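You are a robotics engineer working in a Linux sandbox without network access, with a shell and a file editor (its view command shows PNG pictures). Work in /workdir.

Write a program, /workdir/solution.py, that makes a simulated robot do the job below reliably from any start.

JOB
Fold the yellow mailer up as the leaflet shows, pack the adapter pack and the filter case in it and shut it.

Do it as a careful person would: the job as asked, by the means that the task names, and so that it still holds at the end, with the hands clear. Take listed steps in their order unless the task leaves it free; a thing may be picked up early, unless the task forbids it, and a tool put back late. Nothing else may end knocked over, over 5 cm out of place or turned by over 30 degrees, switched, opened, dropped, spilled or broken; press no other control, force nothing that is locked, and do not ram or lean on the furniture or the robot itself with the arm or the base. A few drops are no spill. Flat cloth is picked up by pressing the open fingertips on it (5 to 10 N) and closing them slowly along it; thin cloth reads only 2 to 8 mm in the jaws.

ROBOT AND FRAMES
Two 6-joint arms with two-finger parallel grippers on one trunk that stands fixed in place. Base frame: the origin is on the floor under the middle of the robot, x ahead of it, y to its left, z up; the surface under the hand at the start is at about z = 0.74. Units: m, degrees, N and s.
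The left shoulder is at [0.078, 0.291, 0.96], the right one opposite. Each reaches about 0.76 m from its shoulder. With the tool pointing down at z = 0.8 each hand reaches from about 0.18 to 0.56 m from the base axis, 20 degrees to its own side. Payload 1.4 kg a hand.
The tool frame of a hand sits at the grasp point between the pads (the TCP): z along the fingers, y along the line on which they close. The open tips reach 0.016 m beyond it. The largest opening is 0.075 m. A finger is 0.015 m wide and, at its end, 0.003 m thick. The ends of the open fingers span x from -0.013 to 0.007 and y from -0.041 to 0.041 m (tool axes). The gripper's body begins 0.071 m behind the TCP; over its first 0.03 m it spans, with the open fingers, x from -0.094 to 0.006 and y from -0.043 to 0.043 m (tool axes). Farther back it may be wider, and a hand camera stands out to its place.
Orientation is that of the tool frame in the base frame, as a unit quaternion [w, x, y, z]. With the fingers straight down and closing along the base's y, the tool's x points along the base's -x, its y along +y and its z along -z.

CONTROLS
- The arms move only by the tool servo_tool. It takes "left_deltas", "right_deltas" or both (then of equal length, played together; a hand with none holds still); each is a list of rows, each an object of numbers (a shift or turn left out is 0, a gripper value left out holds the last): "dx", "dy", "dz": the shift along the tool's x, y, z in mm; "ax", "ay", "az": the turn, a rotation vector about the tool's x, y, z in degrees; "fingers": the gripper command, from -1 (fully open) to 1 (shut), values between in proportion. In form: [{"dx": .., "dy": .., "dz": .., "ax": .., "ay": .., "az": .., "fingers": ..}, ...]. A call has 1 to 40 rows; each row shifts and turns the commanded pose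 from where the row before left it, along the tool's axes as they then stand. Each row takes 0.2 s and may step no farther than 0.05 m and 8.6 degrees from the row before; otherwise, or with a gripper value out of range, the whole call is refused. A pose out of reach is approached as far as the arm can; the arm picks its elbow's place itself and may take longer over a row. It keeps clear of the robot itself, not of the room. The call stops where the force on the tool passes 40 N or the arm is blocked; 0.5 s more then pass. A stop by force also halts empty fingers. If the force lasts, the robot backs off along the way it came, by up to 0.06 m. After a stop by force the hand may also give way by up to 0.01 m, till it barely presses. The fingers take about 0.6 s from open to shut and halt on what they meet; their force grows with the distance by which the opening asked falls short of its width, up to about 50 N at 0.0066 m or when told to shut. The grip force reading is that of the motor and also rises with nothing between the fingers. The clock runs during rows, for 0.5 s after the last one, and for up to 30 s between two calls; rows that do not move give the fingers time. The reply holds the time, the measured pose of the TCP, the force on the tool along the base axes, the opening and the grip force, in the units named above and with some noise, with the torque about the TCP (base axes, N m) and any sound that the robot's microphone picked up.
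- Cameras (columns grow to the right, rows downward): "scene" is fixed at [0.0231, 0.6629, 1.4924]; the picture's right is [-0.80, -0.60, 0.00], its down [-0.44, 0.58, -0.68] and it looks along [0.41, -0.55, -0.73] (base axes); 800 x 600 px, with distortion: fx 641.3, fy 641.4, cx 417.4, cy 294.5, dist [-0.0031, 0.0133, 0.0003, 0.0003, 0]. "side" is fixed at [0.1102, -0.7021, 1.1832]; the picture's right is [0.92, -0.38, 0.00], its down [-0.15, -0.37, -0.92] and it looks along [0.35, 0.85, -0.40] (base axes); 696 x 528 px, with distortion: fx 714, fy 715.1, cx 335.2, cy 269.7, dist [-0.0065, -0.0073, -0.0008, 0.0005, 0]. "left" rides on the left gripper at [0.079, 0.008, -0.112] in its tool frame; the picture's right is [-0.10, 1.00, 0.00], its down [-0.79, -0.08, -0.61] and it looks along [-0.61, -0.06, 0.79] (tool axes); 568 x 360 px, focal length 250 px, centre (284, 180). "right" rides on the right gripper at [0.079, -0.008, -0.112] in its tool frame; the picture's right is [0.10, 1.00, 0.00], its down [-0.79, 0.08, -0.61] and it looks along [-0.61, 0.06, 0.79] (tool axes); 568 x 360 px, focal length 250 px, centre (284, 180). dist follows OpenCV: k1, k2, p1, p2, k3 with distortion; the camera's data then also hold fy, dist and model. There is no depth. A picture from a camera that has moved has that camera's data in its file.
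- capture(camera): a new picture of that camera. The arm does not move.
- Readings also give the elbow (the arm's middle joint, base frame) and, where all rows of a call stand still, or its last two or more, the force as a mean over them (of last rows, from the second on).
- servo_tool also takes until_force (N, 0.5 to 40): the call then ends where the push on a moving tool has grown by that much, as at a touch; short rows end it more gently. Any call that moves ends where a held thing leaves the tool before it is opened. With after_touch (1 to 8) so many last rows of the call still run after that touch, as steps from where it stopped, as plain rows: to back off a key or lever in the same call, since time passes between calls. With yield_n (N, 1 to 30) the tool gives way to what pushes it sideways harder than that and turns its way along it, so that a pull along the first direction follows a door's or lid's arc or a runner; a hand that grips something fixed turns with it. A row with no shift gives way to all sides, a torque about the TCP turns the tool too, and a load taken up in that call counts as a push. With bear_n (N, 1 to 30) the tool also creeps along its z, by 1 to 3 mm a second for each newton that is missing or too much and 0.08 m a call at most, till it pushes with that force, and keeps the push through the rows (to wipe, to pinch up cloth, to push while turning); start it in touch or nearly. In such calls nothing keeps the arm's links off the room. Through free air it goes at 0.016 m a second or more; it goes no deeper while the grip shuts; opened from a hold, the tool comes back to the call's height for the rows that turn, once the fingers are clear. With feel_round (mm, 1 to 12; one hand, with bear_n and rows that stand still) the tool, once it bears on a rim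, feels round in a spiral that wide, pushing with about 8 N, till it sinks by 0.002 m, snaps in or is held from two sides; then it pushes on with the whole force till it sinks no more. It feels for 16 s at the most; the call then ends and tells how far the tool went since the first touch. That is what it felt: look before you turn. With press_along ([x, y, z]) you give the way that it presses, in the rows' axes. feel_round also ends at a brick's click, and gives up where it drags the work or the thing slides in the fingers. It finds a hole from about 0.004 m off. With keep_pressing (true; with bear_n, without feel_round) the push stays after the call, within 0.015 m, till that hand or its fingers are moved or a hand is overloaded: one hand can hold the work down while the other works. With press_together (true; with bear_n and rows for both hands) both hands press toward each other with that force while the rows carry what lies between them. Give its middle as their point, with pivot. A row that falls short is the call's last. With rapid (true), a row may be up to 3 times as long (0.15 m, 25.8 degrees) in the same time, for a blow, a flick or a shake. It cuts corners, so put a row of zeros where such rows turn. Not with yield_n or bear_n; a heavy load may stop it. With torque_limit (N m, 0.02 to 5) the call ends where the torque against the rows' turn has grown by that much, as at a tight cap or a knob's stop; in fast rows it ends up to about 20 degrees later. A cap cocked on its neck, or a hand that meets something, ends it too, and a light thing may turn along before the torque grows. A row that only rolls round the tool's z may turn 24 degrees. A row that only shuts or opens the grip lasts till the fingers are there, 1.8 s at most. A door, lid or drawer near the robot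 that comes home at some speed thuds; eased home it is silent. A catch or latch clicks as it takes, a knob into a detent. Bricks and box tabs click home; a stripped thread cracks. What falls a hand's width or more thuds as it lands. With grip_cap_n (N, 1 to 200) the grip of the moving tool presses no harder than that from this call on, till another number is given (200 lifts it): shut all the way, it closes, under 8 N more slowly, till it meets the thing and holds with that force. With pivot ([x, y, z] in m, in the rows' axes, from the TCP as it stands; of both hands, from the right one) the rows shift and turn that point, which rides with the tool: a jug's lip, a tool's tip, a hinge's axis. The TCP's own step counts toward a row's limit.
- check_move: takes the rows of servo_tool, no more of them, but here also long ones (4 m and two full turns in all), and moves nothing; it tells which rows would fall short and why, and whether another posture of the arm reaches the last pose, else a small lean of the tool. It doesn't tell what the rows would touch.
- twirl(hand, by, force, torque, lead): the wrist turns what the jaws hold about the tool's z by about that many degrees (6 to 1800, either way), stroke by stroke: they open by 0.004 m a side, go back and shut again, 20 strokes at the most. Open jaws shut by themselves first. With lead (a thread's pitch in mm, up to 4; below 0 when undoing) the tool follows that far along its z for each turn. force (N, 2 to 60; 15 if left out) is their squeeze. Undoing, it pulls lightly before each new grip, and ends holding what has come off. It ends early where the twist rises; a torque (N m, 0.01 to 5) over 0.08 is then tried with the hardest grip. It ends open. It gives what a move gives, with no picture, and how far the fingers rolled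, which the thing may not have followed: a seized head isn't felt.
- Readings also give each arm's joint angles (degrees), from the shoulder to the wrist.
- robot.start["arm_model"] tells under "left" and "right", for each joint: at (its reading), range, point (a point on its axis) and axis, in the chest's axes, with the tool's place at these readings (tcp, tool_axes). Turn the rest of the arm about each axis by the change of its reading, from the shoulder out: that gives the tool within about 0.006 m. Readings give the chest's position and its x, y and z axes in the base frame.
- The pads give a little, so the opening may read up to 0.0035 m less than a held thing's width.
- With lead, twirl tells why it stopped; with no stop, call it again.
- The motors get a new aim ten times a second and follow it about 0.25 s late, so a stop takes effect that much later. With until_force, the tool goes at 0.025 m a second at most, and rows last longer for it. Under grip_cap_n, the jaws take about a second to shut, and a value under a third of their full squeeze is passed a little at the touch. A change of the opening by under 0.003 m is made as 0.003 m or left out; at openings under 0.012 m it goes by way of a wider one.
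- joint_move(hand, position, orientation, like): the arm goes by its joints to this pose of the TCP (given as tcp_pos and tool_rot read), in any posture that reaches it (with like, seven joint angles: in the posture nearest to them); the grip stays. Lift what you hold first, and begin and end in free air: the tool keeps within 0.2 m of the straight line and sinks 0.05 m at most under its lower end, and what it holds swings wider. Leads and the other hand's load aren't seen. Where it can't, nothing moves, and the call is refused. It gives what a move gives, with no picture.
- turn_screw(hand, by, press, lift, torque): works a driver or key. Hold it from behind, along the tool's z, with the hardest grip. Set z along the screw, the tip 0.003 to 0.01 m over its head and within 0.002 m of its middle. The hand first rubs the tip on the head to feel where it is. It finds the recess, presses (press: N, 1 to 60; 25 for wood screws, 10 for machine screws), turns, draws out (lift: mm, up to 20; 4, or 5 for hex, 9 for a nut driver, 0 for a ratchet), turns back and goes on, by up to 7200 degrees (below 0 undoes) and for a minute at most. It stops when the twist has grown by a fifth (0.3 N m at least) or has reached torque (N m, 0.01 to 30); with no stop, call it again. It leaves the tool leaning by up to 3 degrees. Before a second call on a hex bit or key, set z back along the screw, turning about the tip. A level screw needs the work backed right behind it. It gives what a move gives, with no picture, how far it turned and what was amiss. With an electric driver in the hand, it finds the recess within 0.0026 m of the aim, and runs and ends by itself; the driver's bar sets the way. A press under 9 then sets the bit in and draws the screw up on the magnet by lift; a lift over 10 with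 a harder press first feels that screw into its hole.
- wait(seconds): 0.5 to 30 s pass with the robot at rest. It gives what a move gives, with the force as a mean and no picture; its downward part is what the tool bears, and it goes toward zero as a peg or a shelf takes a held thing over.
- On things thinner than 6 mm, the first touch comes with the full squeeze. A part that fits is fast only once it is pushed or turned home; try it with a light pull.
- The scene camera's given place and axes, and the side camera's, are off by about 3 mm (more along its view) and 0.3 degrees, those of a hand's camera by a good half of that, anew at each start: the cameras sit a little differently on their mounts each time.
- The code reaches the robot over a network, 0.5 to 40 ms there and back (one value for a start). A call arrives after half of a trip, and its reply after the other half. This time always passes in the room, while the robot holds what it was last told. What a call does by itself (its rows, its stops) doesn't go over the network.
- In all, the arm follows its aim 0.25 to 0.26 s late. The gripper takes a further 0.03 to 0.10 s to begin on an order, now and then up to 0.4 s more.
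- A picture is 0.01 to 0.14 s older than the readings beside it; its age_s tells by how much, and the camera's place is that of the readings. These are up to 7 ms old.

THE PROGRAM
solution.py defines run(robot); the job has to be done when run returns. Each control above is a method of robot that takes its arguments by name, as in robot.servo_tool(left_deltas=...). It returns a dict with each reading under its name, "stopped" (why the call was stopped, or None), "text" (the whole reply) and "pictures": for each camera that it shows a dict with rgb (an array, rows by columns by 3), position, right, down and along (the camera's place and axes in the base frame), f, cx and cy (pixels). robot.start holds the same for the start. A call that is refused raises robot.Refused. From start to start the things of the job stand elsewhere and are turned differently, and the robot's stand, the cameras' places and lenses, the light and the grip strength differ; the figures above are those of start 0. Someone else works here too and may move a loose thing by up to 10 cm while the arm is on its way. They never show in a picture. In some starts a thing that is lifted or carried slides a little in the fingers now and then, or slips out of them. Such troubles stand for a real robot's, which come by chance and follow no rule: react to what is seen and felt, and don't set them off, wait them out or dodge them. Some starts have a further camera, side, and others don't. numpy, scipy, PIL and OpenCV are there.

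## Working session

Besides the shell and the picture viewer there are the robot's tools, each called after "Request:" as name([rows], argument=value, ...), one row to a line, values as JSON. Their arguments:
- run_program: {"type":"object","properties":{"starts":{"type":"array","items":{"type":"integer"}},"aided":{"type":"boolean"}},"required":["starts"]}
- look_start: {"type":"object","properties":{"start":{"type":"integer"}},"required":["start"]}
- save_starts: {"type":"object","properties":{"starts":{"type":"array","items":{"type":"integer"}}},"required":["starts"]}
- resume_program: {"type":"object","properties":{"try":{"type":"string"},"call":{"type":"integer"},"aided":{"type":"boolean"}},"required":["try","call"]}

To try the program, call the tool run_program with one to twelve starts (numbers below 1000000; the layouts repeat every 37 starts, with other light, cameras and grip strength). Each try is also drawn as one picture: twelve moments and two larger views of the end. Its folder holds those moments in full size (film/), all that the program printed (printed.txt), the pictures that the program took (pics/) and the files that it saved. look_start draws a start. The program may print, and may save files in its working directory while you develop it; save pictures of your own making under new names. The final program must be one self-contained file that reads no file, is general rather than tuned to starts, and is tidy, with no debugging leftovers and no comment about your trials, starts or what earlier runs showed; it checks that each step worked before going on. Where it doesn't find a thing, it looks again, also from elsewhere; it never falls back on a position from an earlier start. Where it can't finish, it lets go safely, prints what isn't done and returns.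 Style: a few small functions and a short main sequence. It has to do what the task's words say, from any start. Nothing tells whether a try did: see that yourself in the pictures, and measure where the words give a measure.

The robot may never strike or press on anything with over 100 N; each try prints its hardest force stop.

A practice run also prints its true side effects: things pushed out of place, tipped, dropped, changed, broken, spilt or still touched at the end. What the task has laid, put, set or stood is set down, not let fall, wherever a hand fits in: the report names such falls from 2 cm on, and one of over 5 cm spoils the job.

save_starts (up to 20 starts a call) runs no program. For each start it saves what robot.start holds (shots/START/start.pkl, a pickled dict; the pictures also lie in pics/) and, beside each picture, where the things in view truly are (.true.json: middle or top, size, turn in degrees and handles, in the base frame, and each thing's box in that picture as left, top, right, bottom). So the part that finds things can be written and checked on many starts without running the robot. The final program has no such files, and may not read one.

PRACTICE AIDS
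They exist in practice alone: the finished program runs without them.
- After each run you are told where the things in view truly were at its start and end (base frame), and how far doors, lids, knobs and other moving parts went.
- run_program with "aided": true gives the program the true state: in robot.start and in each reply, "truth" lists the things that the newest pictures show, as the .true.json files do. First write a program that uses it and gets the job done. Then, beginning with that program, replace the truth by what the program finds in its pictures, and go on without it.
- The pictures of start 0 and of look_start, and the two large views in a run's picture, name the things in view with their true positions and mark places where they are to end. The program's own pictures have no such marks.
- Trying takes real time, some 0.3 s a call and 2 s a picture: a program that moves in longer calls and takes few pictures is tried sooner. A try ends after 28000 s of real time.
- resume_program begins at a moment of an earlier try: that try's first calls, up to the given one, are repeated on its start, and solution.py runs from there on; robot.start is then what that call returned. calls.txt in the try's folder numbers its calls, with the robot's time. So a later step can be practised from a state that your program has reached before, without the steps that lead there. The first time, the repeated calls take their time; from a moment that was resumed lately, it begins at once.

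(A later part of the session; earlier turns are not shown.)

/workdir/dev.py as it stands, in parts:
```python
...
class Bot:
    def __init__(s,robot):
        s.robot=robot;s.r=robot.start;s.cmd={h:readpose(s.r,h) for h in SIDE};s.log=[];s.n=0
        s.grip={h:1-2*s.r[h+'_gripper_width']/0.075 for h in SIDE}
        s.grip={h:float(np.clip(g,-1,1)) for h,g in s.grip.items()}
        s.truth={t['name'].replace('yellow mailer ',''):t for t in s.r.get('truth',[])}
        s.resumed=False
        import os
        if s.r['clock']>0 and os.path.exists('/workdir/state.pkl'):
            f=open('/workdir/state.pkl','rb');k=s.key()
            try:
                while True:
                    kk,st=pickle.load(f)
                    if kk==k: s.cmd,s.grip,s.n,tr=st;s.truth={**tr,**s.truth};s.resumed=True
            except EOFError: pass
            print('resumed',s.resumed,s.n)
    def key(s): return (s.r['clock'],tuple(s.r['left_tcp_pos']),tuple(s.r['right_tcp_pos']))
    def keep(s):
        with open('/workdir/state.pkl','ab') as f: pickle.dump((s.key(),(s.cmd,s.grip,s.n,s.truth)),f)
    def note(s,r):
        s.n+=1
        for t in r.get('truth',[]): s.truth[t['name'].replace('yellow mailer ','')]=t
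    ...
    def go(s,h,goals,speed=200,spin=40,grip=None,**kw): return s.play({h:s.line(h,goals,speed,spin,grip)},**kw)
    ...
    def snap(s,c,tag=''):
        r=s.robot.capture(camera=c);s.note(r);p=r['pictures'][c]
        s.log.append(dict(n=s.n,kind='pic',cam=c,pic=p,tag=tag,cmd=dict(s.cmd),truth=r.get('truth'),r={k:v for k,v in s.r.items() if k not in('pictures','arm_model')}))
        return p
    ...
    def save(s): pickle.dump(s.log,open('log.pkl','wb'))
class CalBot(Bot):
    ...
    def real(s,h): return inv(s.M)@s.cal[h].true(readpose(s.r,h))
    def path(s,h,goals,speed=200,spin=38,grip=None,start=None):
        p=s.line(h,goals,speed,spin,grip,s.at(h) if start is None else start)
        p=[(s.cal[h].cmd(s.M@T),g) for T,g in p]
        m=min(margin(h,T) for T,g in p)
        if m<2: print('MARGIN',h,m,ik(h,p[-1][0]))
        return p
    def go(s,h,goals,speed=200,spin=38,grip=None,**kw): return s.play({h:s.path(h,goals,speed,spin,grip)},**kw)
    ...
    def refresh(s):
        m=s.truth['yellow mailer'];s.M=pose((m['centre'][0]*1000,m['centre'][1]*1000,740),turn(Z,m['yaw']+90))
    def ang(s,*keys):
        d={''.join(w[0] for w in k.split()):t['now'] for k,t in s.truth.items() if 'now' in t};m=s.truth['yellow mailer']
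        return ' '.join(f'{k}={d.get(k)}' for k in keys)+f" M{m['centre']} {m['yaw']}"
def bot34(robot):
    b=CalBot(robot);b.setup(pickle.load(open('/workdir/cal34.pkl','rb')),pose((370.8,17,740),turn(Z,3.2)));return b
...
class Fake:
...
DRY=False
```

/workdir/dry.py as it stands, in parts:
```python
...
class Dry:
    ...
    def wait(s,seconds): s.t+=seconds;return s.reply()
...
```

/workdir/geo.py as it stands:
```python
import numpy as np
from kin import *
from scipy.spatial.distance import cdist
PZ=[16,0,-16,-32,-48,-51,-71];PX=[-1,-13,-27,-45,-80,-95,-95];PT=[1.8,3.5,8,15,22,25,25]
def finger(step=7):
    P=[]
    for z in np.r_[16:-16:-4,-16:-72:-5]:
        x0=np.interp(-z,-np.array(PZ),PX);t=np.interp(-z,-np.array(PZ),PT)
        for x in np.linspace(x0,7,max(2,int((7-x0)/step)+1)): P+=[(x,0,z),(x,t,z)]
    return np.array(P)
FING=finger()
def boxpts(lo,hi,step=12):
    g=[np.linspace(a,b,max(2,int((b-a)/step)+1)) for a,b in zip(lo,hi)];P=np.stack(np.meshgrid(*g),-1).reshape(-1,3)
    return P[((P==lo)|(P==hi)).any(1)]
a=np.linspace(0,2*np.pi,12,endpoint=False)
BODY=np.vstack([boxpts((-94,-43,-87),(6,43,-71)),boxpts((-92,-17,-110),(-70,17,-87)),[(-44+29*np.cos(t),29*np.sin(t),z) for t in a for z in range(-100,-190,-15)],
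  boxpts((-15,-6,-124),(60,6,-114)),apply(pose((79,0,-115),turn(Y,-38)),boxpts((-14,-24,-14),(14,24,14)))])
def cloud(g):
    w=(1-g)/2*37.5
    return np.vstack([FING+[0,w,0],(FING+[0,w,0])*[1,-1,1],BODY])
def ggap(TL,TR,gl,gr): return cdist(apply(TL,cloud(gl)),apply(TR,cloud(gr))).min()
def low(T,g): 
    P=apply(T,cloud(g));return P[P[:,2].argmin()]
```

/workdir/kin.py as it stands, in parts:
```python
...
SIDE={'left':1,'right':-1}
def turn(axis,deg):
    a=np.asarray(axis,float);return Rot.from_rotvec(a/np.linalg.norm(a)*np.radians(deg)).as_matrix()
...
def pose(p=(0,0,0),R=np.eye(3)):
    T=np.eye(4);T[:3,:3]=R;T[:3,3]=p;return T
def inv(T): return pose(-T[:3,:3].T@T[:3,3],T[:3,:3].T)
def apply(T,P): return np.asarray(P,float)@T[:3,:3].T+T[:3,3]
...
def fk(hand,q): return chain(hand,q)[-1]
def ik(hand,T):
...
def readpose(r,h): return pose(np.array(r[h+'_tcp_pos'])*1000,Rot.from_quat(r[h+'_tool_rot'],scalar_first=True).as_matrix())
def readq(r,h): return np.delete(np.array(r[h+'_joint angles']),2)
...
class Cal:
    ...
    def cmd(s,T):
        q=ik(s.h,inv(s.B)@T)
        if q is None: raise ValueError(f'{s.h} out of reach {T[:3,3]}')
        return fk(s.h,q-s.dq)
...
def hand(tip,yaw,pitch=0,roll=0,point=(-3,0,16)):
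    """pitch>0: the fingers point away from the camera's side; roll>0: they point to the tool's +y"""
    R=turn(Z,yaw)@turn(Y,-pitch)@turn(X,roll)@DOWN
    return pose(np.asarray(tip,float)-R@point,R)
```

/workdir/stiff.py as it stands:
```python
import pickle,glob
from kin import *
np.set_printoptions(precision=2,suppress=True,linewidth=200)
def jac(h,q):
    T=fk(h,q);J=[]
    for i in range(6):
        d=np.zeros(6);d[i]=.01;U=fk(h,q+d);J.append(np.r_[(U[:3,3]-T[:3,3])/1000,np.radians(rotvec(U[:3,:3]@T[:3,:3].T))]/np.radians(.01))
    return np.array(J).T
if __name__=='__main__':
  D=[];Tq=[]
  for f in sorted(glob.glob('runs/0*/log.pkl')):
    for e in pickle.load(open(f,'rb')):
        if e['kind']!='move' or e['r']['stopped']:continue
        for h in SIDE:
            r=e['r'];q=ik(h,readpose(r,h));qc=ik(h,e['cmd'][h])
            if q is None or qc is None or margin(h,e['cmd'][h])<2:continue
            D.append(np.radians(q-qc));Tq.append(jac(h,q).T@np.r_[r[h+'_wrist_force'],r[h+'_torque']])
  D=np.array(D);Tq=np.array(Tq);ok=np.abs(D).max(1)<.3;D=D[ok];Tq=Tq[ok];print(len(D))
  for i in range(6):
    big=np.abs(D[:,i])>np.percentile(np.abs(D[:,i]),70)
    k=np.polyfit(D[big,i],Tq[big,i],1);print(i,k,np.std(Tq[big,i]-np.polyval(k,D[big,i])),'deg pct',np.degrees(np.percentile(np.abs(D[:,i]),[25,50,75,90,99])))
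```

```bash
cd /workdir; python - <<'E'
from stiff import *
D=[];Tq=[]
for f in sorted(glob.glob('runs/0*/log.pkl')):
    if int(f[5:8]) not in (11,14,15,16,17,18,21,24,25):continue
    for e in pickle.load(open(f,'rb')):
        if e['kind']!='move':continue
        for h in SIDE:
            r=e['r'];q=ik(h,readpose(r,h));qc=ik(h,e['cmd'][h])
            D.append(np.radians(q-qc));Tq.append(jac(h,q).T@np.r_[r[h+'_wrist_force'],r[h+'_torque']])
D=np.array(D);Tq=np.array(Tq)
for i in range(6):
    o=np.argsort(D[:,i]);print(i)
    for part in np.array_split(o,[2,6,15,40,100,-100,-40,-15,-6,-2]): print('   %.2f deg  %.2f+-%.2f Nm'%(np.degrees(D[part,i].mean()),Tq[part,i].mean(),Tq[part,i].std()),end='')
    print()
E
```

```text
0
   -1.17 deg  -7.12+-1.51 Nm   -0.47 deg  -2.08+-2.03 Nm   -0.29 deg  -1.10+-0.94 Nm   -0.17 deg  -0.59+-0.60 Nm   -0.05 deg  -0.11+-0.46 Nm   0.01 deg  -0.10+-0.16 Nm   0.09 deg  0.13+-0.42 Nm   0.16 deg  0.07+-0.33 Nm   0.33 deg  1.05+-0.70 Nm   0.46 deg  1.17+-0.62 Nm   0.66 deg  2.42+-0.01 Nm
1
   -1.41 deg  -8.19+-0.28 Nm   -1.37 deg  -7.67+-0.26 Nm   -1.29 deg  -7.50+-0.44 Nm   -0.91 deg  -5.59+-1.41 Nm   -0.52 deg  -4.58+-2.23 Nm   -0.29 deg  -1.65+-1.45 Nm   -0.06 deg  -0.32+-1.03 Nm   0.20 deg  0.29+-0.69 Nm   0.39 deg  0.11+-0.38 Nm   0.59 deg  -0.05+-0.01 Nm   0.89 deg  -0.34+-0.09 Nm
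2
   -1.50 deg  -3.05+-0.05 Nm   -1.49 deg  -2.97+-0.23 Nm   -1.48 deg  -2.99+-0.20 Nm   -1.01 deg  -1.66+-1.83 Nm   -0.29 deg  -1.44+-1.24 Nm   -0.18 deg  -0.50+-1.25 Nm   -0.02 deg  -0.39+-0.98 Nm   0.27 deg  0.08+-0.88 Nm   0.41 deg  0.45+-0.78 Nm   0.61 deg  0.70+-0.41 Nm   0.67 deg  -0.85+-0.41 Nm
3
   -1.38 deg  -0.07+-0.02 Nm   -1.29 deg  -0.09+-0.05 Nm   -0.81 deg  0.17+-0.27 Nm   -0.30 deg  -0.03+-0.40 Nm   0.12 deg  0.09+-0.50 Nm   0.44 deg  0.51+-0.45 Nm   1.16 deg  0.34+-0.41 Nm   2.47 deg  0.44+-0.37 Nm   2.68 deg  0.60+-0.25 Nm   3.22 deg  0.86+-0.64 Nm   5.22 deg  1.48+-0.29 Nm
4
   -4.58 deg  -1.15+-0.01 Nm   -4.55 deg  -1.21+-0.11 Nm   -3.77 deg  -1.00+-0.18 Nm   -1.26 deg  -0.43+-0.18 Nm   -0.32 deg  -0.15+-0.19 Nm   0.00 deg  -0.02+-0.12 Nm   0.26 deg  -0.00+-0.16 Nm   0.61 deg  0.21+-0.10 Nm   1.77 deg  0.56+-0.17 Nm   2.81 deg  0.80+-0.22 Nm   8.33 deg  1.96+-0.74 Nm
5
   -2.46 deg  -0.45+-0.21 Nm   -1.00 deg  -0.19+-0.08 Nm   -0.72 deg  -0.16+-0.05 Nm   -0.21 deg  0.01+-0.08 Nm   -0.01 deg  0.03+-0.06 Nm   0.14 deg  0.01+-0.06 Nm   0.31 deg  0.03+-0.05 Nm   0.70 deg  0.09+-0.10 Nm   1.43 deg  0.17+-0.11 Nm   1.85 deg  0.27+-0.08 Nm   2.24 deg  0.34+-0.08 Nm
```

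```bash
cd /workdir; cat >> dev.py <<'E'
KJ=np.array([250,300,115,15,15,10.])
def load(b,h,T,point,F):
    """pose to command (mailer frame) so that the hand stands at T and pushes with F (mailer axes) at tool point"""
    c=b.cal[h];W=inv(c.B)@b.M;q=ik(h,W@T);F=W[:3,:3]@np.asarray(F,float);p=apply(fk(h,q),point)
    tau=np.array([(apply(fk(h,q+.01*e),point)-p)@F/1000/np.radians(.01) for e in np.eye(6)])
    return inv(W)@fk(h,q+np.degrees(tau/KJ))
E
cat > solution.py <<'E'
import sys;sys.path.insert(0,'/workdir')
from dev import *
def run(robot):
    b=bot34(robot);b.snap('scene')
    b.go('right',hand((0,-350,160),0))
    X0=-82
    def I(y,z,roll,w,F=0): 
        p=(3,w/2+1,15);return load(b,'left',hand((X0,y,z),0,0,roll,p),p,(0,0,-F))
    def show(t):
        w=b.r['left_gripper_width']*1000;T=b.real('left')
        print(b.n,t,'in',apply(T,(3,w/2,15)),'out',apply(T,(3,-w/2,15)),'w',round(w,1),'F',b.r['left_wrist_force'],b.r['left_gripper_force'],b.ang('rfe'));return w
    b.go('left',[I(-66,120,2.5,75),I(-66,15,2.5,75)],grip=-1);show('above')
    b.go('left',I(-66,2.6,2.5,75,18),speed=40);show('press')
    b.go('left',[I(-66,2.6,2.5,70,18)]*5,grip=0,grip_cap_n=4);w=show('shut')
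    if DRY:w=70
    for a in (3,12,24,36,48):
        b.go('left',I(-66,2.6,-a,w,15),spin=20);w=show(a)
    b.snap('side')
    b.go('left',[I(-66,2.6,-48,w,10),I(-66,2.6,-48,75,10),I(-66,2.6,-48,75,10)],grip=-1);show('open')
    b.go('left',I(-60,70,-48,75));show('away')
    b.r=robot.wait(seconds=3);b.note(b.r);print('3s',b.ang('rfe'))
    b.save()
E
python dry.py
```

```text
dry ok 14 calls 17 s!! 3 grip,arm,shelf,lim [119.7  96.3  48.8   1.9]
```

Request:
run_program(starts=[34], aided=true)

```text
start 34: the program ran to its end; ended at 20 s after 14 calls; force stops 0; side effects: none; picture: runs/026_start34/film.png
truly, at the start (base frame, m): yellow mailer middle [0.371, 0.017, 0.741], turned -87.0 degrees; adapter pack middle [0.537, -0.299, 0.753], turned -126.0 degrees; yellow mailer inside top [0.375, 0.017, 0.743], turned -87.0 degrees; filter case middle [0.463, -0.247, 0.752], turned -126.0 degrees; yellow mailer front wall middle [0.284, 0.012, 0.741], turned to 0.0 degrees (shut 90.0, open 0.0); yellow mailer left front ear middle [0.279, 0.122, 0.741], turned to -0.0 degrees (shut 90.0, open 0.0); yellow mailer left outer wall middle [0.364, 0.136, 0.741], turned to -0.0 degrees (shut 90.0, open 0.0); yellow mailer right front ear middle [0.291, -0.097, 0.741], turned to -0.0 degrees (shut 90.0, open 0.0); yellow mailer left wall top middle [0.362, 0.17, 0.741], turned to 0.0 degrees (shut 90.0, open 0.0); yellow mailer left inner wall middle [0.36, 0.203, 0.741], turned to 0.0 degrees (shut 90.0, open 0.0); yellow mailer right outer wall middle [0.377, -0.102, 0.741], turned to -0.0 degrees (shut 90.0, open 0.0); yellow mailer back wall middle [0.458, 0.022, 0.741], turned to -0.0 degrees (shut 90.0, open 0.0); yellow mailer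 left back ear middle [0.45, 0.132, 0.741], turned to 0.0 degrees (shut 90.0, open 0.0); yellow mailer right wall top middle [0.379, -0.135, 0.741], turned to 0.0 degrees (shut 90.0, open 0.0); yellow mailer right back ear middle [0.462, -0.088, 0.741], turned to 0.0 degrees (shut 90.0, open 0.0); yellow mailer right inner wall middle [0.381, -0.169, 0.741], turned to 0.0 degrees (shut 90.0, open 0.0)
truly, at the end (base frame, m): yellow mailer middle [0.37, 0.02, 0.742], turned -88.0 degrees; adapter pack middle [0.537, -0.299, 0.753], turned -126.0 degrees; yellow mailer inside top [0.374, 0.02, 0.743], turned -88.0 degrees; filter case middle [0.463, -0.247, 0.752], turned -126.0 degrees; yellow mailer right front ear middle [0.289, -0.093, 0.743], turned to 3.5 degrees (shut 90.0, open 0.0); yellow mailer front wall middle [0.283, 0.016, 0.742], turned to -0.0 degrees (shut 90.0, open 0.0); yellow mailer right outer wall middle [0.375, -0.099, 0.742], turned to -0.0 degrees (shut 90.0, open 0.0); yellow mailer right wall top middle [0.376, -0.133, 0.742], turned to 0.0 degrees (shut 90.0, open 0.0); yellow mailer right inner wall middle [0.378, -0.166, 0.742], turned to 0.0 degrees (shut 90.0, open 0.0); yellow mailer right back ear middle [0.46, -0.086, 0.742], turned to 0.0 degrees (shut 90.0, open 0.0); yellow mailer back wall middle [0.457, 0.024, 0.742], turned to -0.0 degrees (shut 90.0, open 0.0); yellow mailer left front ear middle [0.28, 0.126, 0.742], turned to 0.0 degrees (shut 90.0, open 0.0); goods tray middle [0.5, -0.273, 0.746], turned -126.0 degrees; yellow mailer left outer wall middle [0.365, 0.139, 0.742], turned to -0.0 degrees (shut 90.0, open 0.0); yellow mailer left wall top middle [0.364, 0.173, 0.742], turned to -0.0 degrees (shut 90.0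, open 0.0); yellow mailer left back ear middle [0.451, 0.133, 0.742], turned to -0.0 degrees (shut 90.0, open 0.0)
truly, parts that move: yellow mailer front wall turns from 90 (shut) to 0 (open) degrees: 0 at the start, 0 to 0.1 on the way, -0 at the end; yellow mailer left front ear turns from 90 (shut) to 0 (open) degrees: -0 at the start, -0 to -0 on the way, 0 at the end; yellow mailer left outer wall turns from 90 (shut) to 0 (open) degrees: -0 at the start, -0 to 0.1 on the way, -0 at the end; yellow mailer right front ear turns from 90 (shut) to 0 (open) degrees: -0 at the start, -0 to 17.9 on the way, 3.5 at the end; yellow mailer left wall top turns from 90 (shut) to 0 (open) degrees: 0 at the start, 0 to 0 on the way, -0 at the end; yellow mailer left inner wall turns from 90 (shut) to 0 (open) degrees: 0 at the start, 0 to 0 on the way, 0 at the end; yellow mailer right outer wall turns from 90 (shut) to 0 (open) degrees: -0 at the start, -0 to 0.1 on the way, -0 at the end; yellow mailer back wall turns from 90 (shut) to 0 (open) degrees: -0 at the start, -0.1 to -0 on the way, -0 at the end
MARGIN left 1.945911370431304 [53.4 63.7 55.8 65.8 91.  55.5]
3 above in [-83.2 -69.5  16.5] out [ -83.4 -144.3   13.5] w 74.9 F [-2.6, 5.2, 1.4] 0.0 rfe=-0.0 M[0.371, 0.017, 0.741] -87.0
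4 press in [-81.7 -67.5   0.2] out [ -81.4 -142.3   -2.4] w 74.9 F [2.3, -3.2, 24.4] 0.1 rfe=0.0 M[0.371, 0.017, 0.741] -87.0
5 shut in [-81.8 -67.9   0.3] out [ -81.8 -135.2   -2.3] w 67.3 F [2.3, -2.0, 24.2] 5.3 rfe=0.2 M[0.371, 0.017, 0.742] -87.0
6 3 in [-81.7 -68.    0.8] out [ -81.6 -135.     4.5] w 67.1 F [2.8, -2.8, 21.5] 4.8 rfe=7.4 M[0.371, 0.017, 0.742] -87.0
7 12 in [-82.4 -70.2   0.8] out [ -82.4 -131.8   14.8] w 63.2 F [0.3, 0.9, 21.5] 4.5 rfe=17.9 M[0.371, 0.018, 0.742] -87.0
8 24 in [-82.5 -72.    1.9] out [ -82.6 -105.2   16.1] w 36.1 F [3.2, 3.4, 16.4] 0.0 rfe=3.5 M[0.371, 0.017, 0.742] -87.0
9 36 in [-81.5 -68.6   0.8] out [-81.7 -98.3  23.2] w 37.2 F [0.0, -3.0, 14.1] 0.1 rfe=3.5 M[0.371, 0.017, 0.742] -87.0
10 48 in [-81.2 -66.9   0.6] out [-82.  -91.6  28.5] w 37.2 F [1.2, -3.6, 12.3] 0.1 rfe=3.5 M[0.371, 0.017, 0.742] -87.0
12 open in [-80.1 -67.6   2.5] out [ -80.9 -116.6   58.5] w 74.4 F [-0.6, -3.5, 8.0] 0.0 rfe=3.5 M[0.371, 0.018, 0.742] -87.0
13 away in [-82.8 -58.5  69.4] out [ -82.7 -108.7  125. ] w 74.9 F [0.9, -1.7, -3.1] 0.1 rfe=3.5 M[0.37, 0.02, 0.742] -88.0
3s rfe=3.5 M[0.37, 0.02, 0.742] -88.0
```

```bash
cd /workdir; cat > solution.py <<'E'
import sys;sys.path.insert(0,'/workdir')
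from dev import *
def run(robot):
    b=bot34(robot);b.refresh()
    X0=-82
    def I(y,z,roll,w,F=0): 
        p=(3,w/2+1,15);return load(b,'left',hand((X0,y,z),0,0,roll,p),p,(0,0,-F))
    def show(t):
        w=b.r['left_gripper_width']*1000;T=b.real('left')
        print(b.n,t,'in',apply(T,(3,w/2,15)),'out',apply(T,(3,-w/2,15)),'w',round(w,1),'F',b.r['left_wrist_force'],b.r['left_gripper_force'],b.ang('rfe'));return w
    for top in (30,45,45,45):
        b.go('left',[I(-66,50,2.5,75),I(-66,15,2.5,75)],grip=-1)
        b.go('left',I(-66,2.6,2.5,75,12),speed=40);show('press')
        b.go('left',[I(-66,2.6,2.5,70,12)]*5,grip=0.6,grip_cap_n=4);w=show('shut')
        if DRY:w=70
        for a in range(15,top+1,15):
            if w<20:break
            b.go('left',I(-66,2.6,-a,w,12),spin=25);w=show(a)
        b.go('left',[I(-66,2.6,-a,w,10),I(-66,2.6,-a,75,10),I(-66,2.6,-a,75,10)],grip=-1);show('open')
        b.go('left',I(-66,20,-a,75));show('away')
    b.r=robot.wait(seconds=3);b.note(b.r);print('3s',b.ang('rfe'))
    b.save()
E
python dry.py
```

```text
dry ok 25 calls 34 s
```

Request:
resume_program(try="runs/026_start34", call=13, aided=true)

```text
start 34: the program ran to its end; ended at 62 s after 31 calls; force stops 0; side effects: none; picture: runs/027_start34/film.png
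truly, at the start (base frame, m): yellow mailer middle [0.371, 0.017, 0.741], turned -87.0 degrees; adapter pack middle [0.537, -0.299, 0.753], turned -126.0 degrees; yellow mailer inside top [0.375, 0.017, 0.743], turned -87.0 degrees; filter case middle [0.463, -0.247, 0.752], turned -126.0 degrees; yellow mailer front wall middle [0.284, 0.012, 0.741], turned to 0.0 degrees (shut 90.0, open 0.0); yellow mailer left front ear middle [0.279, 0.122, 0.741], turned to -0.0 degrees (shut 90.0, open 0.0); yellow mailer left outer wall middle [0.364, 0.136, 0.741], turned to -0.0 degrees (shut 90.0, open 0.0); yellow mailer right front ear middle [0.291, -0.097, 0.741], turned to -0.0 degrees (shut 90.0, open 0.0); yellow mailer left wall top middle [0.362, 0.17, 0.741], turned to 0.0 degrees (shut 90.0, open 0.0); yellow mailer left inner wall middle [0.36, 0.203, 0.741], turned to 0.0 degrees (shut 90.0, open 0.0); yellow mailer right outer wall middle [0.377, -0.102, 0.741], turned to -0.0 degrees (shut 90.0, open 0.0); yellow mailer back wall middle [0.458, 0.022, 0.741], turned to -0.0 degrees (shut 90.0, open 0.0); yellow mailer left back ear middle [0.45, 0.132, 0.741], turned to 0.0 degrees (shut 90.0, open 0.0); yellow mailer right wall top middle [0.379, -0.135, 0.741], turned to 0.0 degrees (shut 90.0, open 0.0); yellow mailer right back ear middle [0.462, -0.088, 0.741], turned to 0.0 degrees (shut 90.0, open 0.0); yellow mailer right inner wall middle [0.381, -0.169, 0.741], turned to 0.0 degrees (shut 90.0, open 0.0)
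truly, at the end (base frame, m): yellow mailer middle [0.368, 0.032, 0.742], turned -91.0 degrees; adapter pack middle [0.537, -0.299, 0.753], turned -126.0 degrees; yellow mailer inside top [0.372, 0.032, 0.743], turned -91.0 degrees; filter case middle [0.463, -0.247, 0.752], turned -126.0 degrees; yellow mailer right front ear middle [0.28, -0.074, 0.751], turned to 21.8 degrees (shut 90.0, open 0.0); yellow mailer right outer wall middle [0.366, -0.087, 0.742], turned to 0.3 degrees (shut 90.0, open 0.0); yellow mailer right wall top middle [0.365, -0.121, 0.742], turned to -0.0 degrees (shut 90.0, open 0.0); yellow mailer front wall middle [0.281, 0.034, 0.742], turned to 0.0 degrees (shut 90.0, open 0.0); yellow mailer right inner wall middle [0.364, -0.154, 0.742], turned to -0.0 degrees (shut 90.0, open 0.0); yellow mailer right back ear middle [0.451, -0.079, 0.742], turned to 0.2 degrees (shut 90.0, open 0.0); yellow mailer back wall middle [0.455, 0.03, 0.742], turned to -0.0 degrees (shut 90.0, open 0.0); goods tray middle [0.5, -0.273, 0.746], turned -126.0 degrees; yellow mailer left front ear middle [0.285, 0.144, 0.742], turned to 0.0 degrees (shut 90.0, open 0.0); yellow mailer left outer wall middle [0.371, 0.151, 0.742], turned to -0.0 degrees (shut 90.0, open 0.0); yellow mailer right lid wing middle [0.539, -0.071, 0.742], turned to 0.1 degrees (shut 90.0, open 0.0); yellow mailer left back ear middle [0.456, 0.14, 0.742], turned to 0.0 degrees (shut 90.0, open 0.0)
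truly, parts that move: yellow mailer front wall turns from 90 (shut) to 0 (open) degrees: 0 at the start, 0 to 0.1 on the way, 0 at the end; yellow mailer left front ear turns from 90 (shut) to 0 (open) degrees: -0 at the start, -0 to -0 on the way, 0 at the end; yellow mailer left outer wall turns from 90 (shut) to 0 (open) degrees: -0 at the start, -0 to 0.1 on the way, -0 at the end; yellow mailer right front ear turns from 90 (shut) to 0 (open) degrees: -0 at the start, -0 to 53.2 on the way, 21.8 at the end; yellow mailer left wall top turns from 90 (shut) to 0 (open) degrees: 0 at the start, 0 to 0 on the way, 0 at the end; yellow mailer left inner wall turns from 90 (shut) to 0 (open) degrees: 0 at the start, 0 to 0 on the way, 0 at the end; yellow mailer right outer wall turns from 90 (shut) to 0 (open) degrees: -0 at the start, -0 to 0.4 on the way, 0.3 at the end; yellow mailer back wall turns from 90 (shut) to 0 (open) degrees: -0 at the start, -0.1 to -0 on the way, -0 at the end
4.3   -1.3] w 74.6 F [-0.9, 2.4, 16.8] 0.0 rfe=15.2 M[0.372, 0.028, 0.742] -89.0
10 shut in [-79.1 -71.7   1.6] out [ -79.5 -134.8   -1.3] w 63.2 F [-0.6, 2.4, 15.4] 3.0 rfe=15.2 M[0.371, 0.027, 0.742] -89.0
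11 15 in [-79.2 -71.7   1.9] out [ -79.5 -124.8   15.9] w 54.9 F [3.1, -2.9, 15.7] 5.3 rfe=27.8 M[0.371, 0.027, 0.742] -89.0
12 30 in [-79.3 -71.5   2.1] out [ -79.7 -114.9   27.6] w 50.4 F [2.3, -2.4, 10.3] 2.3 rfe=39.2 M[0.372, 0.029, 0.742] -90.0
13 45 in [-78.5 -70.2   4. ] out [ -79.2 -102.6   36.6] w 46.0 F [1.2, -1.8, 11.0] 6.6 rfe=53.2 M[0.372, 0.031, 0.742] -90.0
14 open in [-79.7 -69.6   2.7] out [ -80.7 -121.5   56. ] w 74.4 F [1.7, 0.2, 6.3] 0.0 rfe=23.2 M[0.372, 0.031, 0.742] -90.0
15 away in [-79.7 -70.4  21. ] out [ -80.1 -123.    74.4] w 74.9 F [-0.4, 0.0, -2.8] 0.0 rfe=23.2 M[0.371, 0.032, 0.742] -91.0
17 press in [-81.4 -70.4   1.4] out [ -81.7 -145.3   -1.3] w 74.9 F [-1.3, 0.7, 16.6] 0.0 rfe=8.4 M[0.371, 0.032, 0.742] -91.0
18 shut in [-82.3 -72.5   1.4] out [ -82.8 -132.7   -1.4] w 60.3 F [-0.8, 0.5, 16.9] 2.4 rfe=5.1 M[0.37, 0.031, 0.742] -90.0
19 15 in [-82.7 -74.1   2.5] out [ -83.  -109.8   11.6] w 36.9 F [1.6, 0.2, 11.5] 0.2 rfe=11.3 M[0.37, 0.03, 0.742] -90.0
20 30 in [-81.4 -73.1   2.5] out [-81.6 -90.3  12.3] w 19.8 F [1.3, -2.6, 9.7] 0.1 rfe=15.4 M[0.37, 0.029, 0.742] -90.0
21 open in [-81.3 -70.2   2.7] out [ -82.7 -122.1   56. ] w 74.4 F [1.4, -2.5, 5.9] 0.1 rfe=15.8 M[0.37, 0.03, 0.742] -90.0
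22 away in [-80.4 -70.2  22.3] out [ -80.8 -122.9   75.5] w 74.9 F [0.9, -0.8, -3.1] 0.0 rfe=15.8 M[0.37, 0.032, 0.742] -91.0
24 press in [-79.1 -69.7   2.2] out [ -79.3 -144.5   -0.5] w 74.9 F [2.7, -5.0, 14.9] 0.0 rfe=15.8 M[0.37, 0.032, 0.742] -91.0
25 shut in [-79.8 -71.3   1.7] out [ -80.2 -134.7   -1.2] w 63.4 F [-0.7, 2.4, 14.9] 2.7 rfe=15.8 M[0.369, 0.03, 0.742] -90.0
26 15 in [-79.5 -71.9   2.1] out [ -79.8 -121.3   15. ] w 51.0 F [0.1, -0.1, 14.4] 6.3 rfe=17.4 M[0.369, 0.03, 0.742] -90.0
27 30 in [-79.7 -70.7   2.2] out [ -80.  -114.2   27.8] w 50.4 F [2.6, -1.5, 11.0] 2.3 rfe=33.7 M[0.369, 0.03, 0.742] -90.0
28 45 in [-78.5 -70.8   4.7] out [ -79.  -102.4   36.4] w 44.7 F [-0.4, -2.6, 11.5] 7.7 rfe=48.1 M[0.369, 0.031, 0.742] -91.0
29 open in [-79.8 -69.7   2.9] out [ -80.7 -121.8   55.6] w 74.1 F [3.9, -1.6, 8.1] 0.1 rfe=21.8 M[0.369, 0.031, 0.742] -91.0
30 away in [-81.  -68.5  22.3] out [ -81.2 -121.3   75.4] w 74.9 F [0.5, -0.5, -2.3] 0.0 rfe=21.8 M[0.368, 0.032, 0.742] -91.0
3s rfe=21.8 M[0.368, 0.032, 0.742] -91.0
```

```bash
cd /workdir; head -12 runs/027_start34/printed.txt
```

```text
resumed False 0
2 press in [-80.2 -70.4   1.9] out [ -80.7 -145.3   -0.9] w 74.9 F [2.2, -2.8, 15.5] 0.0 rfe=3.5 M[0.37, 0.02, 0.742] -88.0
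3 shut in [-79.7 -72.6   1.8] out [ -80.1 -137.5   -0.7] w 65.0 F [3.1, -2.1, 15.2] 8.9 rfe=3.9 M[0.37, 0.02, 0.742] -88.0
4 15 in [-79.1 -74.5   2. ] out [ -79.4 -130.9   18.5] w 58.8 F [2.3, -2.1, 14.8] 5.9 rfe=26.9 M[0.37, 0.021, 0.742] -88.0
5 30 in [-78.8 -74.    2.7] out [ -79.1 -118.2   29. ] w 51.5 F [1.0, -3.4, 7.6] 2.9 rfe=35.9 M[0.371, 0.025, 0.742] -89.0
6 open in [-79.1 -73.2   2.4] out [ -80.  -136.4   41.2] w 74.1 F [-0.8, -0.3, 8.6] 0.0 rfe=15.2 M[0.372, 0.027, 0.742] -89.0
7 away in [-82.2 -70.7  22. ] out [ -82.3 -135.    59.8] w 74.6 F [0.1, 0.6, -2.8] 0.1 rfe=15.2 M[0.372, 0.028, 0.742] -89.0
9 press in [-78.9 -69.7   1.5] out [ -79.3 -144.3   -1.3] w 74.6 F [-0.9, 2.4, 16.8] 0.0 rfe=15.2 M[0.372, 0.028, 0.742] -89.0
10 shut in [-79.1 -71.7   1.6] out [ -79.5 -134.8   -1.3] w 63.2 F [-0.6, 2.4, 15.4] 3.0 rfe=15.2 M[0.371, 0.027, 0.742] -89.0
11 15 in [-79.2 -71.7   1.9] out [ -79.5 -124.8   15.9] w 54.9 F [3.1, -2.9, 15.7] 5.3 rfe=27.8 M[0.371, 0.027, 0.742] -89.0
12 30 in [-79.3 -71.5   2.1] out [ -79.7 -114.9   27.6] w 50.4 F [2.3, -2.4, 10.3] 2.3 rfe=39.2 M[0.372, 0.029, 0.742] -90.0
13 45 in [-78.5 -70.2   4. ] out [ -79.2 -102.6   36.6] w 46.0 F [1.2, -1.8, 11.0] 6.6 rfe=53.2 M[0.372, 0.031, 0.742] -90.0
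```

```bash
cd /workdir; cat >> dev.py <<'E'
TIP=(3,0,15)
def tip(p,yaw,pitch=0,roll=0,y=0): return hand(p,yaw,pitch,roll,(3,y,15))
def pressing(b,h,T,F=15,point=TIP): return load(b,h,T,point,(0,0,-F))
E
cat > solution.py <<'E'
import sys;sys.path.insert(0,'/workdir')
from dev import *
def run(robot):
    b=bot34(robot);b.refresh()
    L=lambda z:tip((-82,25,z),-90,35)
    b.go('left',[tip((-82,0,70),0,0,-30),L(60),L(15)],grip=0)
    b.go('left',pressing(b,'left',L(4.5),18),speed=40);b.show('left','',TIP)
    R=lambda y,z,roll=20:tip((-84,y,z),0,0,roll)
    arc=lambda a,r:R(-85-r*np.cos(np.radians(a)),1.3+r*np.sin(np.radians(a)))
    b.go('right',[R(-150,120),R(-150,8)],grip=1)
    b.go('right',[R(-125,8),arc(40,36)],speed=80)
    for top in (65,85,105,125,145,160,172):
        b.go('right',[arc(a,36) for a in np.linspace(30,top,6)],speed=100);s=b.ang('rfe')
        b.go('right',[arc(a,36) for a in np.linspace(top,10,6)],speed=100);print(top,s,b.ang('rfe'))
    for k in range(3): b.r=robot.wait(seconds=5);b.note(b.r);print('5s',b.ang('rfe'))
    b.save()
E
python dry.py
```

```text
dry ok 21 calls 51 s
```

Request:
resume_program(try="runs/027_start34", call=30, aided=true)

```text
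start 34: the program ran to its end; ended at 93 s after 21 calls; force stops 1, the hardest at 57 N; side effects: mailer front is still touched; picture: runs/028_start34/film.png
truly, at the start (base frame, m): yellow mailer middle [0.371, 0.017, 0.741], turned -87.0 degrees; adapter pack middle [0.537, -0.299, 0.753], turned -126.0 degrees; yellow mailer inside top [0.375, 0.017, 0.743], turned -87.0 degrees; filter case middle [0.463, -0.247, 0.752], turned -126.0 degrees; yellow mailer front wall middle [0.284, 0.012, 0.741], turned to 0.0 degrees (shut 90.0, open 0.0); yellow mailer left front ear middle [0.279, 0.122, 0.741], turned to -0.0 degrees (shut 90.0, open 0.0); yellow mailer left outer wall middle [0.364, 0.136, 0.741], turned to -0.0 degrees (shut 90.0, open 0.0); yellow mailer right front ear middle [0.291, -0.097, 0.741], turned to -0.0 degrees (shut 90.0, open 0.0); yellow mailer left wall top middle [0.362, 0.17, 0.741], turned to 0.0 degrees (shut 90.0, open 0.0); yellow mailer left inner wall middle [0.36, 0.203, 0.741], turned to 0.0 degrees (shut 90.0, open 0.0); yellow mailer right outer wall middle [0.377, -0.102, 0.741], turned to -0.0 degrees (shut 90.0, open 0.0); yellow mailer back wall middle [0.458, 0.022, 0.741], turned to -0.0 degrees (shut 90.0, open 0.0); yellow mailer left back ear middle [0.45, 0.132, 0.741], turned to 0.0 degrees (shut 90.0, open 0.0); yellow mailer right wall top middle [0.379, -0.135, 0.741], turned to 0.0 degrees (shut 90.0, open 0.0); yellow mailer right back ear middle [0.462, -0.088, 0.741], turned to 0.0 degrees (shut 90.0, open 0.0); yellow mailer right inner wall middle [0.381, -0.169, 0.741], turned to 0.0 degrees (shut 90.0, open 0.0)
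truly, at the end (base frame, m): yellow mailer middle [0.377, 0.05, 0.742], turned -94.0 degrees; adapter pack middle [0.537, -0.299, 0.753], turned -126.0 degrees; yellow mailer inside top [0.381, 0.05, 0.743], turned -94.0 degrees; filter case middle [0.463, -0.247, 0.752], turned -126.0 degrees; yellow mailer front wall middle [0.291, 0.056, 0.741], turned to 0.0 degrees (shut 90.0, open 0.0); yellow mailer right front ear middle [0.284, -0.052, 0.75], turned to 19.6 degrees (shut 90.0, open 0.0); yellow mailer right wall top middle [0.366, -0.103, 0.742], turned to -0.0 degrees (shut 90.0, open 0.0); yellow mailer right outer wall middle [0.369, -0.069, 0.742], turned to 0.0 degrees (shut 90.0, open 0.0); yellow mailer right inner wall middle [0.364, -0.136, 0.742], turned to -0.0 degrees (shut 90.0, open 0.0); yellow mailer left front ear middle [0.299, 0.166, 0.742], turned to 0.1 degrees (shut 90.0, open 0.0); yellow mailer left outer wall middle [0.386, 0.169, 0.742], turned to -0.0 degrees (shut 90.0, open 0.0); yellow mailer left wall top middle [0.388, 0.202, 0.742], turned to 0.0 degrees (shut 90.0, open 0.0); yellow mailer right back ear middle [0.455, -0.066, 0.742], turned to 0.1 degrees (shut 90.0, open 0.0); yellow mailer back wall middle [0.464, 0.044, 0.742], turned to -0.0 degrees (shut 90.0, open 0.0); yellow mailer left inner wall middle [0.39, 0.236, 0.742], turned to 0.0 degrees (shut 90.0, open 0.0); yellow mailer left back ear middle [0.47, 0.153, 0.742], turned to 0.0 degrees (shut 90.0, open 0.0)
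truly, parts that move: yellow mailer front wall turns from 90 (shut) to 0 (open) degrees: 0 at the start, 0 to 0 on the way, 0 at the end; yellow mailer left front ear turns from 90 (shut) to 0 (open) degrees: -0 at the start, -0 to 0.1 on the way, 0.1 at the end; yellow mailer left outer wall turns from 90 (shut) to 0 (open) degrees: -0 at the start, -0 to 0.1 on the way, -0 at the end; yellow mailer right front ear turns from 90 (shut) to 0 (open) degrees: -0 at the start, -0 to 53.2 on the way, 19.6 at the end; yellow mailer left wall top turns from 90 (shut) to 0 (open) degrees: 0 at the start, 0 to 0 on the way, 0 at the end; yellow mailer left inner wall turns from 90 (shut) to 0 (open) degrees: 0 at the start, 0 to 0 on the way, 0 at the end; yellow mailer right outer wall turns from 90 (shut) to 0 (open) degrees: -0 at the start, -0 to 0.4 on the way, 0 at the end; yellow mailer back wall turns from 90 (shut) to 0 (open) degrees: -0 at the start, -0.1 to -0 on the way, -0 at the end
resumed False 0
STOP 2 stopped in row 6 (left hand): the force on the tool passed its limit at 57 N (the readings are from after the stop); the commanded pose is now the measured one []
2  l tip [-78.5  24.    4. ] off [0. 0. 0.] F [1.7, 0.1, 6.5] w 0.0382
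65 rfe=19.6 M[0.377, 0.05, 0.742] -94.0 rfe=19.6 M[0.377, 0.05, 0.742] -94.0
85 rfe=19.6 M[0.377, 0.05, 0.742] -94.0 rfe=19.6 M[0.377, 0.05, 0.742] -94.0
105 rfe=19.6 M[0.377, 0.05, 0.742] -94.0 rfe=19.6 M[0.377, 0.05, 0.742] -94.0
125 rfe=19.6 M[0.377, 0.05, 0.742] -94.0 rfe=19.6 M[0.377, 0.05, 0.742] -94.0
145 rfe=19.6 M[0.377, 0.05, 0.742] -94.0 rfe=19.6 M[0.377, 0.05, 0.742] -94.0
160 rfe=19.6 M[0.377, 0.05, 0.742] -94.0 rfe=19.6 M[0.377, 0.05, 0.742] -94.0
172 rfe=19.6 M[0.377, 0.05, 0.742] -94.0 rfe=19.6 M[0.377, 0.05, 0.742] -94.0
5s rfe=19.6 M[0.377, 0.05, 0.742] -94.0
5s rfe=19.6 M[0.377, 0.05, 0.742] -94.0
5s rfe=19.6 M[0.377, 0.05, 0.742] -94.0
```

```bash
cd /workdir; python - <<'E'
from dev import *
from stiff import jac
L=pickle.load(open('runs/028_start34/log.pkl','rb'))
for e in L[:2]:
    print(e['r']['text'][:900]);print(ik('left',e['cmd']['left']),readq(e['r'],'left'))
b=bot34(Fake());b.M=pose((368,32,740),turn(Z,-1));T=tip((-82,25,4.5),-90,35);U=pressing(b,'left',T,18)
print(apply(U,TIP),ik('left',b.cal['left'].cmd(b.M@U)),ik('left',b.cal['left'].cmd(b.M@T)))
for f,n in(('027',12),('027',13),('026',10),('025',5),('016',3)):
  for e in pickle.load(open(f'runs/{f}_start34/log.pkl','rb')):
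    if e['n']==n:
        h='right' if f=='025' else 'left';r=e['r'];q=ik(h,readpose(r,h));d=q-ik(h,e['cmd'][h]);t=jac(h,q).T@np.r_[r[h+'_wrist_force'],r[h+'_torque']]
        print(f,n,d,t,r[h+'_wrist_force'],r[h+'_torque'])
E
```

```text
clock: 45.6
left_tcp_pos: [0.2971, 0.0694, 0.755]
left_tool_rot: [0.188, 0.685, 0.67, -0.217]
left_wrist_force: [-0.5, 0.3, 4.1]
left_torque: [0.05, 0.05, 0.01]
left_gripper_width: 0.0382
left_gripper_force: 0.2
left_joint angles: [35.8, 26.1, 0.0, 133.7, 1.5, 61.9, -50.7]
left_elbow: [0.17, 0.2198, 1.1971]
right_tcp_pos: [0.3893, -0.3361, 0.9161]
right_tool_rot: [0.005, -0.019, 1.0, -0.001]
right_wrist_force: [0.1, -1.6, 0.2]
right_torque: [0.05, -0.05, 0.02]
right_gripper_width: 0.0749
right_gripper_force: 0.1
right_joint angles: [-5.2, 23.3, 0.0, 90.9, 65.2, 90.0, -7.5]
right_elbow: [0.1841, -0.311, 1.2029]
left joints allow a turn about the tool's z of: [60.0, -180.0]
chest position: [0.0001, -0.0001, 0.96]
chest axes: [[1.0, 0.0, 0.0], [0.0, 1.0, 0.0], [0.0, 0.0, 1.0]]
[ 36.03  23.7  133.9    3.67  61.57 -50.38] [ 35.8  26.1 133.7   1.5  61.9 -50.7]
clock: 47.6
left_tcp_pos: [0.2965, 0.0684, 0.7537]
left_tool_rot: [0.2, 0.678, 0.67, -0.227]
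left_wrist_force: [1.7, 0.1, 6.5]
left_torque: [-0.03, 0.03, -0.02]
left_gripper_width: 0.0382
left_gripper_force: 0.0
left_joint angles: [35.3, 26.2, 0.0, 135.0, -1.3, 60.5, -50.1]
left_elbow: [0.1708, 0.2209, 1.1971]
right_tcp_pos: [0.3894, -0.3359, 0.9161]
right_tool_rot: [0.005, -0.019, 1.0, -0.001]
right_wrist_force: [0.2, -0.5, -0.1]
right_torque: [0.04, 0.01, 0.01]
right_gripper_width: 0.0749
right_gripper_force: 0.1
right_joint angles: [-5.2, 23.3, 0.0, 90.9, 65.2, 90.0, -7.5]
right_elbow: [0.1841, -0.311, 1.2029]
left joints allow a turn about the tool's z of: [60.0, -180.0]
chest position: [-0.0, -0.0001, 0.96]
chest axes: [[1.0, 0.0, 0.0001], [0.0, 1.0, 0.0], [-0.0001, 0.0, 1.0]]
stops so far: 1, the hardest at 57 N
stopped in row 6 (left hand): the force on the tool passed its limit a
[ 36.06  26.97 136.08   5.65  64.98 -50.36] [ 35.3  26.2 135.   -1.3  60.5 -50.1]
[-106.68   55.56  -13.73] [ 36.4   26.61 136.74   5.2   65.09 -50.01] [ 36.39  25.51 134.91   0.67  61.7  -50.01]
027 12 [ 0.17 -0.6  -1.23 -3.4  -2.85  1.62] [-0.24 -4.79 -3.63 -1.19 -0.6   0.26] [2.3, -2.4, 10.3] [0.15, -0.1, -0.01]
027 13 [ 0.12 -0.69 -1.47 -4.5  -3.64  1.95] [-0.01 -4.71 -3.21 -1.24 -1.    0.4 ] [1.2, -1.8, 11.0] [0.04, -0.01, 0.02]
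026 10 [ 0.2  -0.88 -0.54 -7.91 -4.88  2.77] [ 0.37 -5.53 -3.96 -1.76 -1.14  0.48] [1.2, -3.6, 12.3] [-0.02, -0.11, 0.08]
025 5 [-0.1  -0.28 -0.15 -1.14 -4.37 -0.19] [ 0.49 -4.06 -1.72 -0.01 -1.41  0.1 ] [-1.5, 0.2, 11.5] [0.0, 0.06, -0.02]
016 3 [-0.06 -1.38 -0.26  1.81 -0.72  0.48] [-0.54 -7.9  -1.21  0.85 -0.5   0.13] [-9.4, 8.4, 25.8] [0.04, -0.98, 0.27]
```

```bash
cd /workdir; python - <<'E'
s=open('dev.py').read()
a=s.index("            f=open('/workdir/state.pkl','rb')");b=s.index("    def keep(s):")
s=s[:a]+'''            f=open('/workdir/state.pkl','rb');k=s.key();best=4
            try:
                while True:
                    kk,st=pickle.load(f);d=np.abs(kk-k).sum()
                    if d<best+.3: best=min(best,d);s.cmd,s.grip,s.n,tr=st;s.truth={**tr,**s.truth};s.resumed=True
            except EOFError: pass
            print('resumed',s.resumed,s.n,round(best,2))
    def key(s): return np.r_[np.r_[s.r['left_tcp_pos'],s.r['right_tcp_pos'],s.r['left_gripper_width']/3,s.r['right_gripper_width']/3]*1000,readq(s.r,'left'),readq(s.r,'right')]
'''+s[b:]
open('dev.py','w').write(s)
E
rm state.pkl; tail -3 runs/027_start34/calls.txt
python - <<'E'
import pickle
from dev import *
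class B: pass
with open('state.pkl','ab') as f:
  for e in pickle.load(open('runs/027_start34/log.pkl','rb')):
    if e['kind']=='move':
        b=B();b.r=e['r'];pickle.dump((Bot.key(b),(e['cmd'],{h:1-2*e['r'][h+'_gripper_width']/.075 for h in SIDE},e['n']+13,{})),f)
E
sed -i 's/1-2\*e/1-2*e/' solution.py; sed -i "s/    b=bot34(robot);b.refresh()/    b=bot34(robot);b.refresh();b.grip={h:max(-1,g) for h,g in b.grip.items()}/" solution.py
```

```text
42 58.0 s servo_tool
43 58.9 s servo_tool
44 62.4 s wait
```

Request:
resume_program(try="runs/027_start34", call=43, aided=true)

```text
start 34: the program ran to its end; ended at 110 s after 21 calls; force stops 0; side effects: mailer front is still touched; picture: runs/029_start34/film.png
truly, at the start (base frame, m): yellow mailer middle [0.371, 0.017, 0.741], turned -87.0 degrees; adapter pack middle [0.537, -0.299, 0.753], turned -126.0 degrees; yellow mailer inside top [0.375, 0.017, 0.743], turned -87.0 degrees; filter case middle [0.463, -0.247, 0.752], turned -126.0 degrees; yellow mailer front wall middle [0.284, 0.012, 0.741], turned to 0.0 degrees (shut 90.0, open 0.0); yellow mailer left front ear middle [0.279, 0.122, 0.741], turned to -0.0 degrees (shut 90.0, open 0.0); yellow mailer left outer wall middle [0.364, 0.136, 0.741], turned to -0.0 degrees (shut 90.0, open 0.0); yellow mailer right front ear middle [0.291, -0.097, 0.741], turned to -0.0 degrees (shut 90.0, open 0.0); yellow mailer left wall top middle [0.362, 0.17, 0.741], turned to 0.0 degrees (shut 90.0, open 0.0); yellow mailer left inner wall middle [0.36, 0.203, 0.741], turned to 0.0 degrees (shut 90.0, open 0.0); yellow mailer right outer wall middle [0.377, -0.102, 0.741], turned to -0.0 degrees (shut 90.0, open 0.0); yellow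 mailer back wall middle [0.458, 0.022, 0.741], turned to -0.0 degrees (shut 90.0, open 0.0); yellow mailer left back ear middle [0.45, 0.132, 0.741], turned to 0.0 degrees (shut 90.0, open 0.0); yellow mailer right wall top middle [0.379, -0.135, 0.741], turned to 0.0 degrees (shut 90.0, open 0.0); yellow mailer right back ear middle [0.462, -0.088, 0.741], turned to 0.0 degrees (shut 90.0, open 0.0); yellow mailer right inner wall middle [0.381, -0.169, 0.741], turned to 0.0 degrees (shut 90.0, open 0.0)
truly, at the end (base frame, m): yellow mailer middle [0.368, 0.032, 0.742], turned -91.0 degrees; adapter pack middle [0.537, -0.299, 0.753], turned -126.0 degrees; yellow mailer inside top [0.372, 0.032, 0.743], turned -91.0 degrees; filter case middle [0.463, -0.247, 0.752], turned -126.0 degrees; yellow mailer right front ear middle [0.281, -0.052, 0.766], turned to 88.3 degrees (shut 90.0, open 0.0); yellow mailer front wall middle [0.282, 0.034, 0.741], turned to 0.1 degrees (shut 90.0, open 0.0); yellow mailer left front ear middle [0.285, 0.144, 0.742], turned to 0.1 degrees (shut 90.0, open 0.0); yellow mailer right outer wall middle [0.366, -0.087, 0.742], turned to 0.2 degrees (shut 90.0, open 0.0); yellow mailer right wall top middle [0.365, -0.121, 0.742], turned to -0.0 degrees (shut 90.0, open 0.0); yellow mailer right inner wall middle [0.364, -0.154, 0.742], turned to -0.0 degrees (shut 90.0, open 0.0); yellow mailer left outer wall middle [0.371, 0.151, 0.742], turned to 0.2 degrees (shut 90.0, open 0.0); yellow mailer left wall top middle [0.371, 0.185, 0.742], turned to -0.0 degrees (shut 90.0, open 0.0); yellow mailer right back ear middle [0.452, -0.08, 0.742], turned to 0.1 degrees (shut 90.0, open 0.0); yellow mailer left inner wall middle [0.372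, 0.218, 0.742], turned to 0.0 degrees (shut 90.0, open 0.0); yellow mailer back wall middle [0.455, 0.03, 0.742], turned to -0.1 degrees (shut 90.0, open 0.0); yellow mailer left back ear middle [0.456, 0.14, 0.742], turned to 0.0 degrees (shut 90.0, open 0.0)
truly, parts that move: yellow mailer front wall turns from 90 (shut) to 0 (open) degrees: 0 at the start, 0 to 0.1 on the way, 0.1 at the end; yellow mailer left front ear turns from 90 (shut) to 0 (open) degrees: -0 at the start, -0 to 0.1 on the way, 0.1 at the end; yellow mailer left outer wall turns from 90 (shut) to 0 (open) degrees: -0 at the start, -0 to 0.2 on the way, 0.2 at the end; yellow mailer right front ear turns from 90 (shut) to 0 (open) degrees: -0 at the start, -0 to 172 on the way, 88.3 at the end; yellow mailer left wall top turns from 90 (shut) to 0 (open) degrees: 0 at the start, 0 to 0 on the way, -0 at the end; yellow mailer left inner wall turns from 90 (shut) to 0 (open) degrees: 0 at the start, 0 to 0 on the way, 0 at the end; yellow mailer right outer wall turns from 90 (shut) to 0 (open) degrees: -0 at the start, -0 to 0.4 on the way, 0.2 at the end; yellow mailer back wall turns from 90 (shut) to 0 (open) degrees: -0 at the start, -0.1 to -0 on the way, -0.1 at the end
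resumed True 43 0.1
45  l tip [-93.6  37.1  -0.7] off [ 13.1 -18.5  13.1] F [-3.8, 4.1, 29.6] w 0.0374
65 rfe=62.8 M[0.368, 0.032, 0.742] -91.0 rfe=44.0 M[0.368, 0.032, 0.742] -91.0
85 rfe=85.4 M[0.368, 0.032, 0.742] -91.0 rfe=48.7 M[0.368, 0.032, 0.742] -91.0
105 rfe=106.0 M[0.368, 0.032, 0.742] -91.0 rfe=52.2 M[0.368, 0.032, 0.742] -91.0
125 rfe=125.4 M[0.368, 0.032, 0.742] -91.0 rfe=62.8 M[0.368, 0.032, 0.742] -91.0
145 rfe=148.0 M[0.368, 0.032, 0.742] -91.0 rfe=74.7 M[0.368, 0.032, 0.742] -91.0
160 rfe=161.8 M[0.368, 0.032, 0.742] -91.0 rfe=82.1 M[0.368, 0.032, 0.742] -91.0
172 rfe=172.0 M[0.368, 0.032, 0.742] -91.0 rfe=88.3 M[0.368, 0.032, 0.742] -91.0
5s rfe=88.3 M[0.368, 0.032, 0.742] -91.0
5s rfe=88.3 M[0.368, 0.032, 0.742] -91.0
5s rfe=88.3 M[0.368, 0.032, 0.742] -91.0
```

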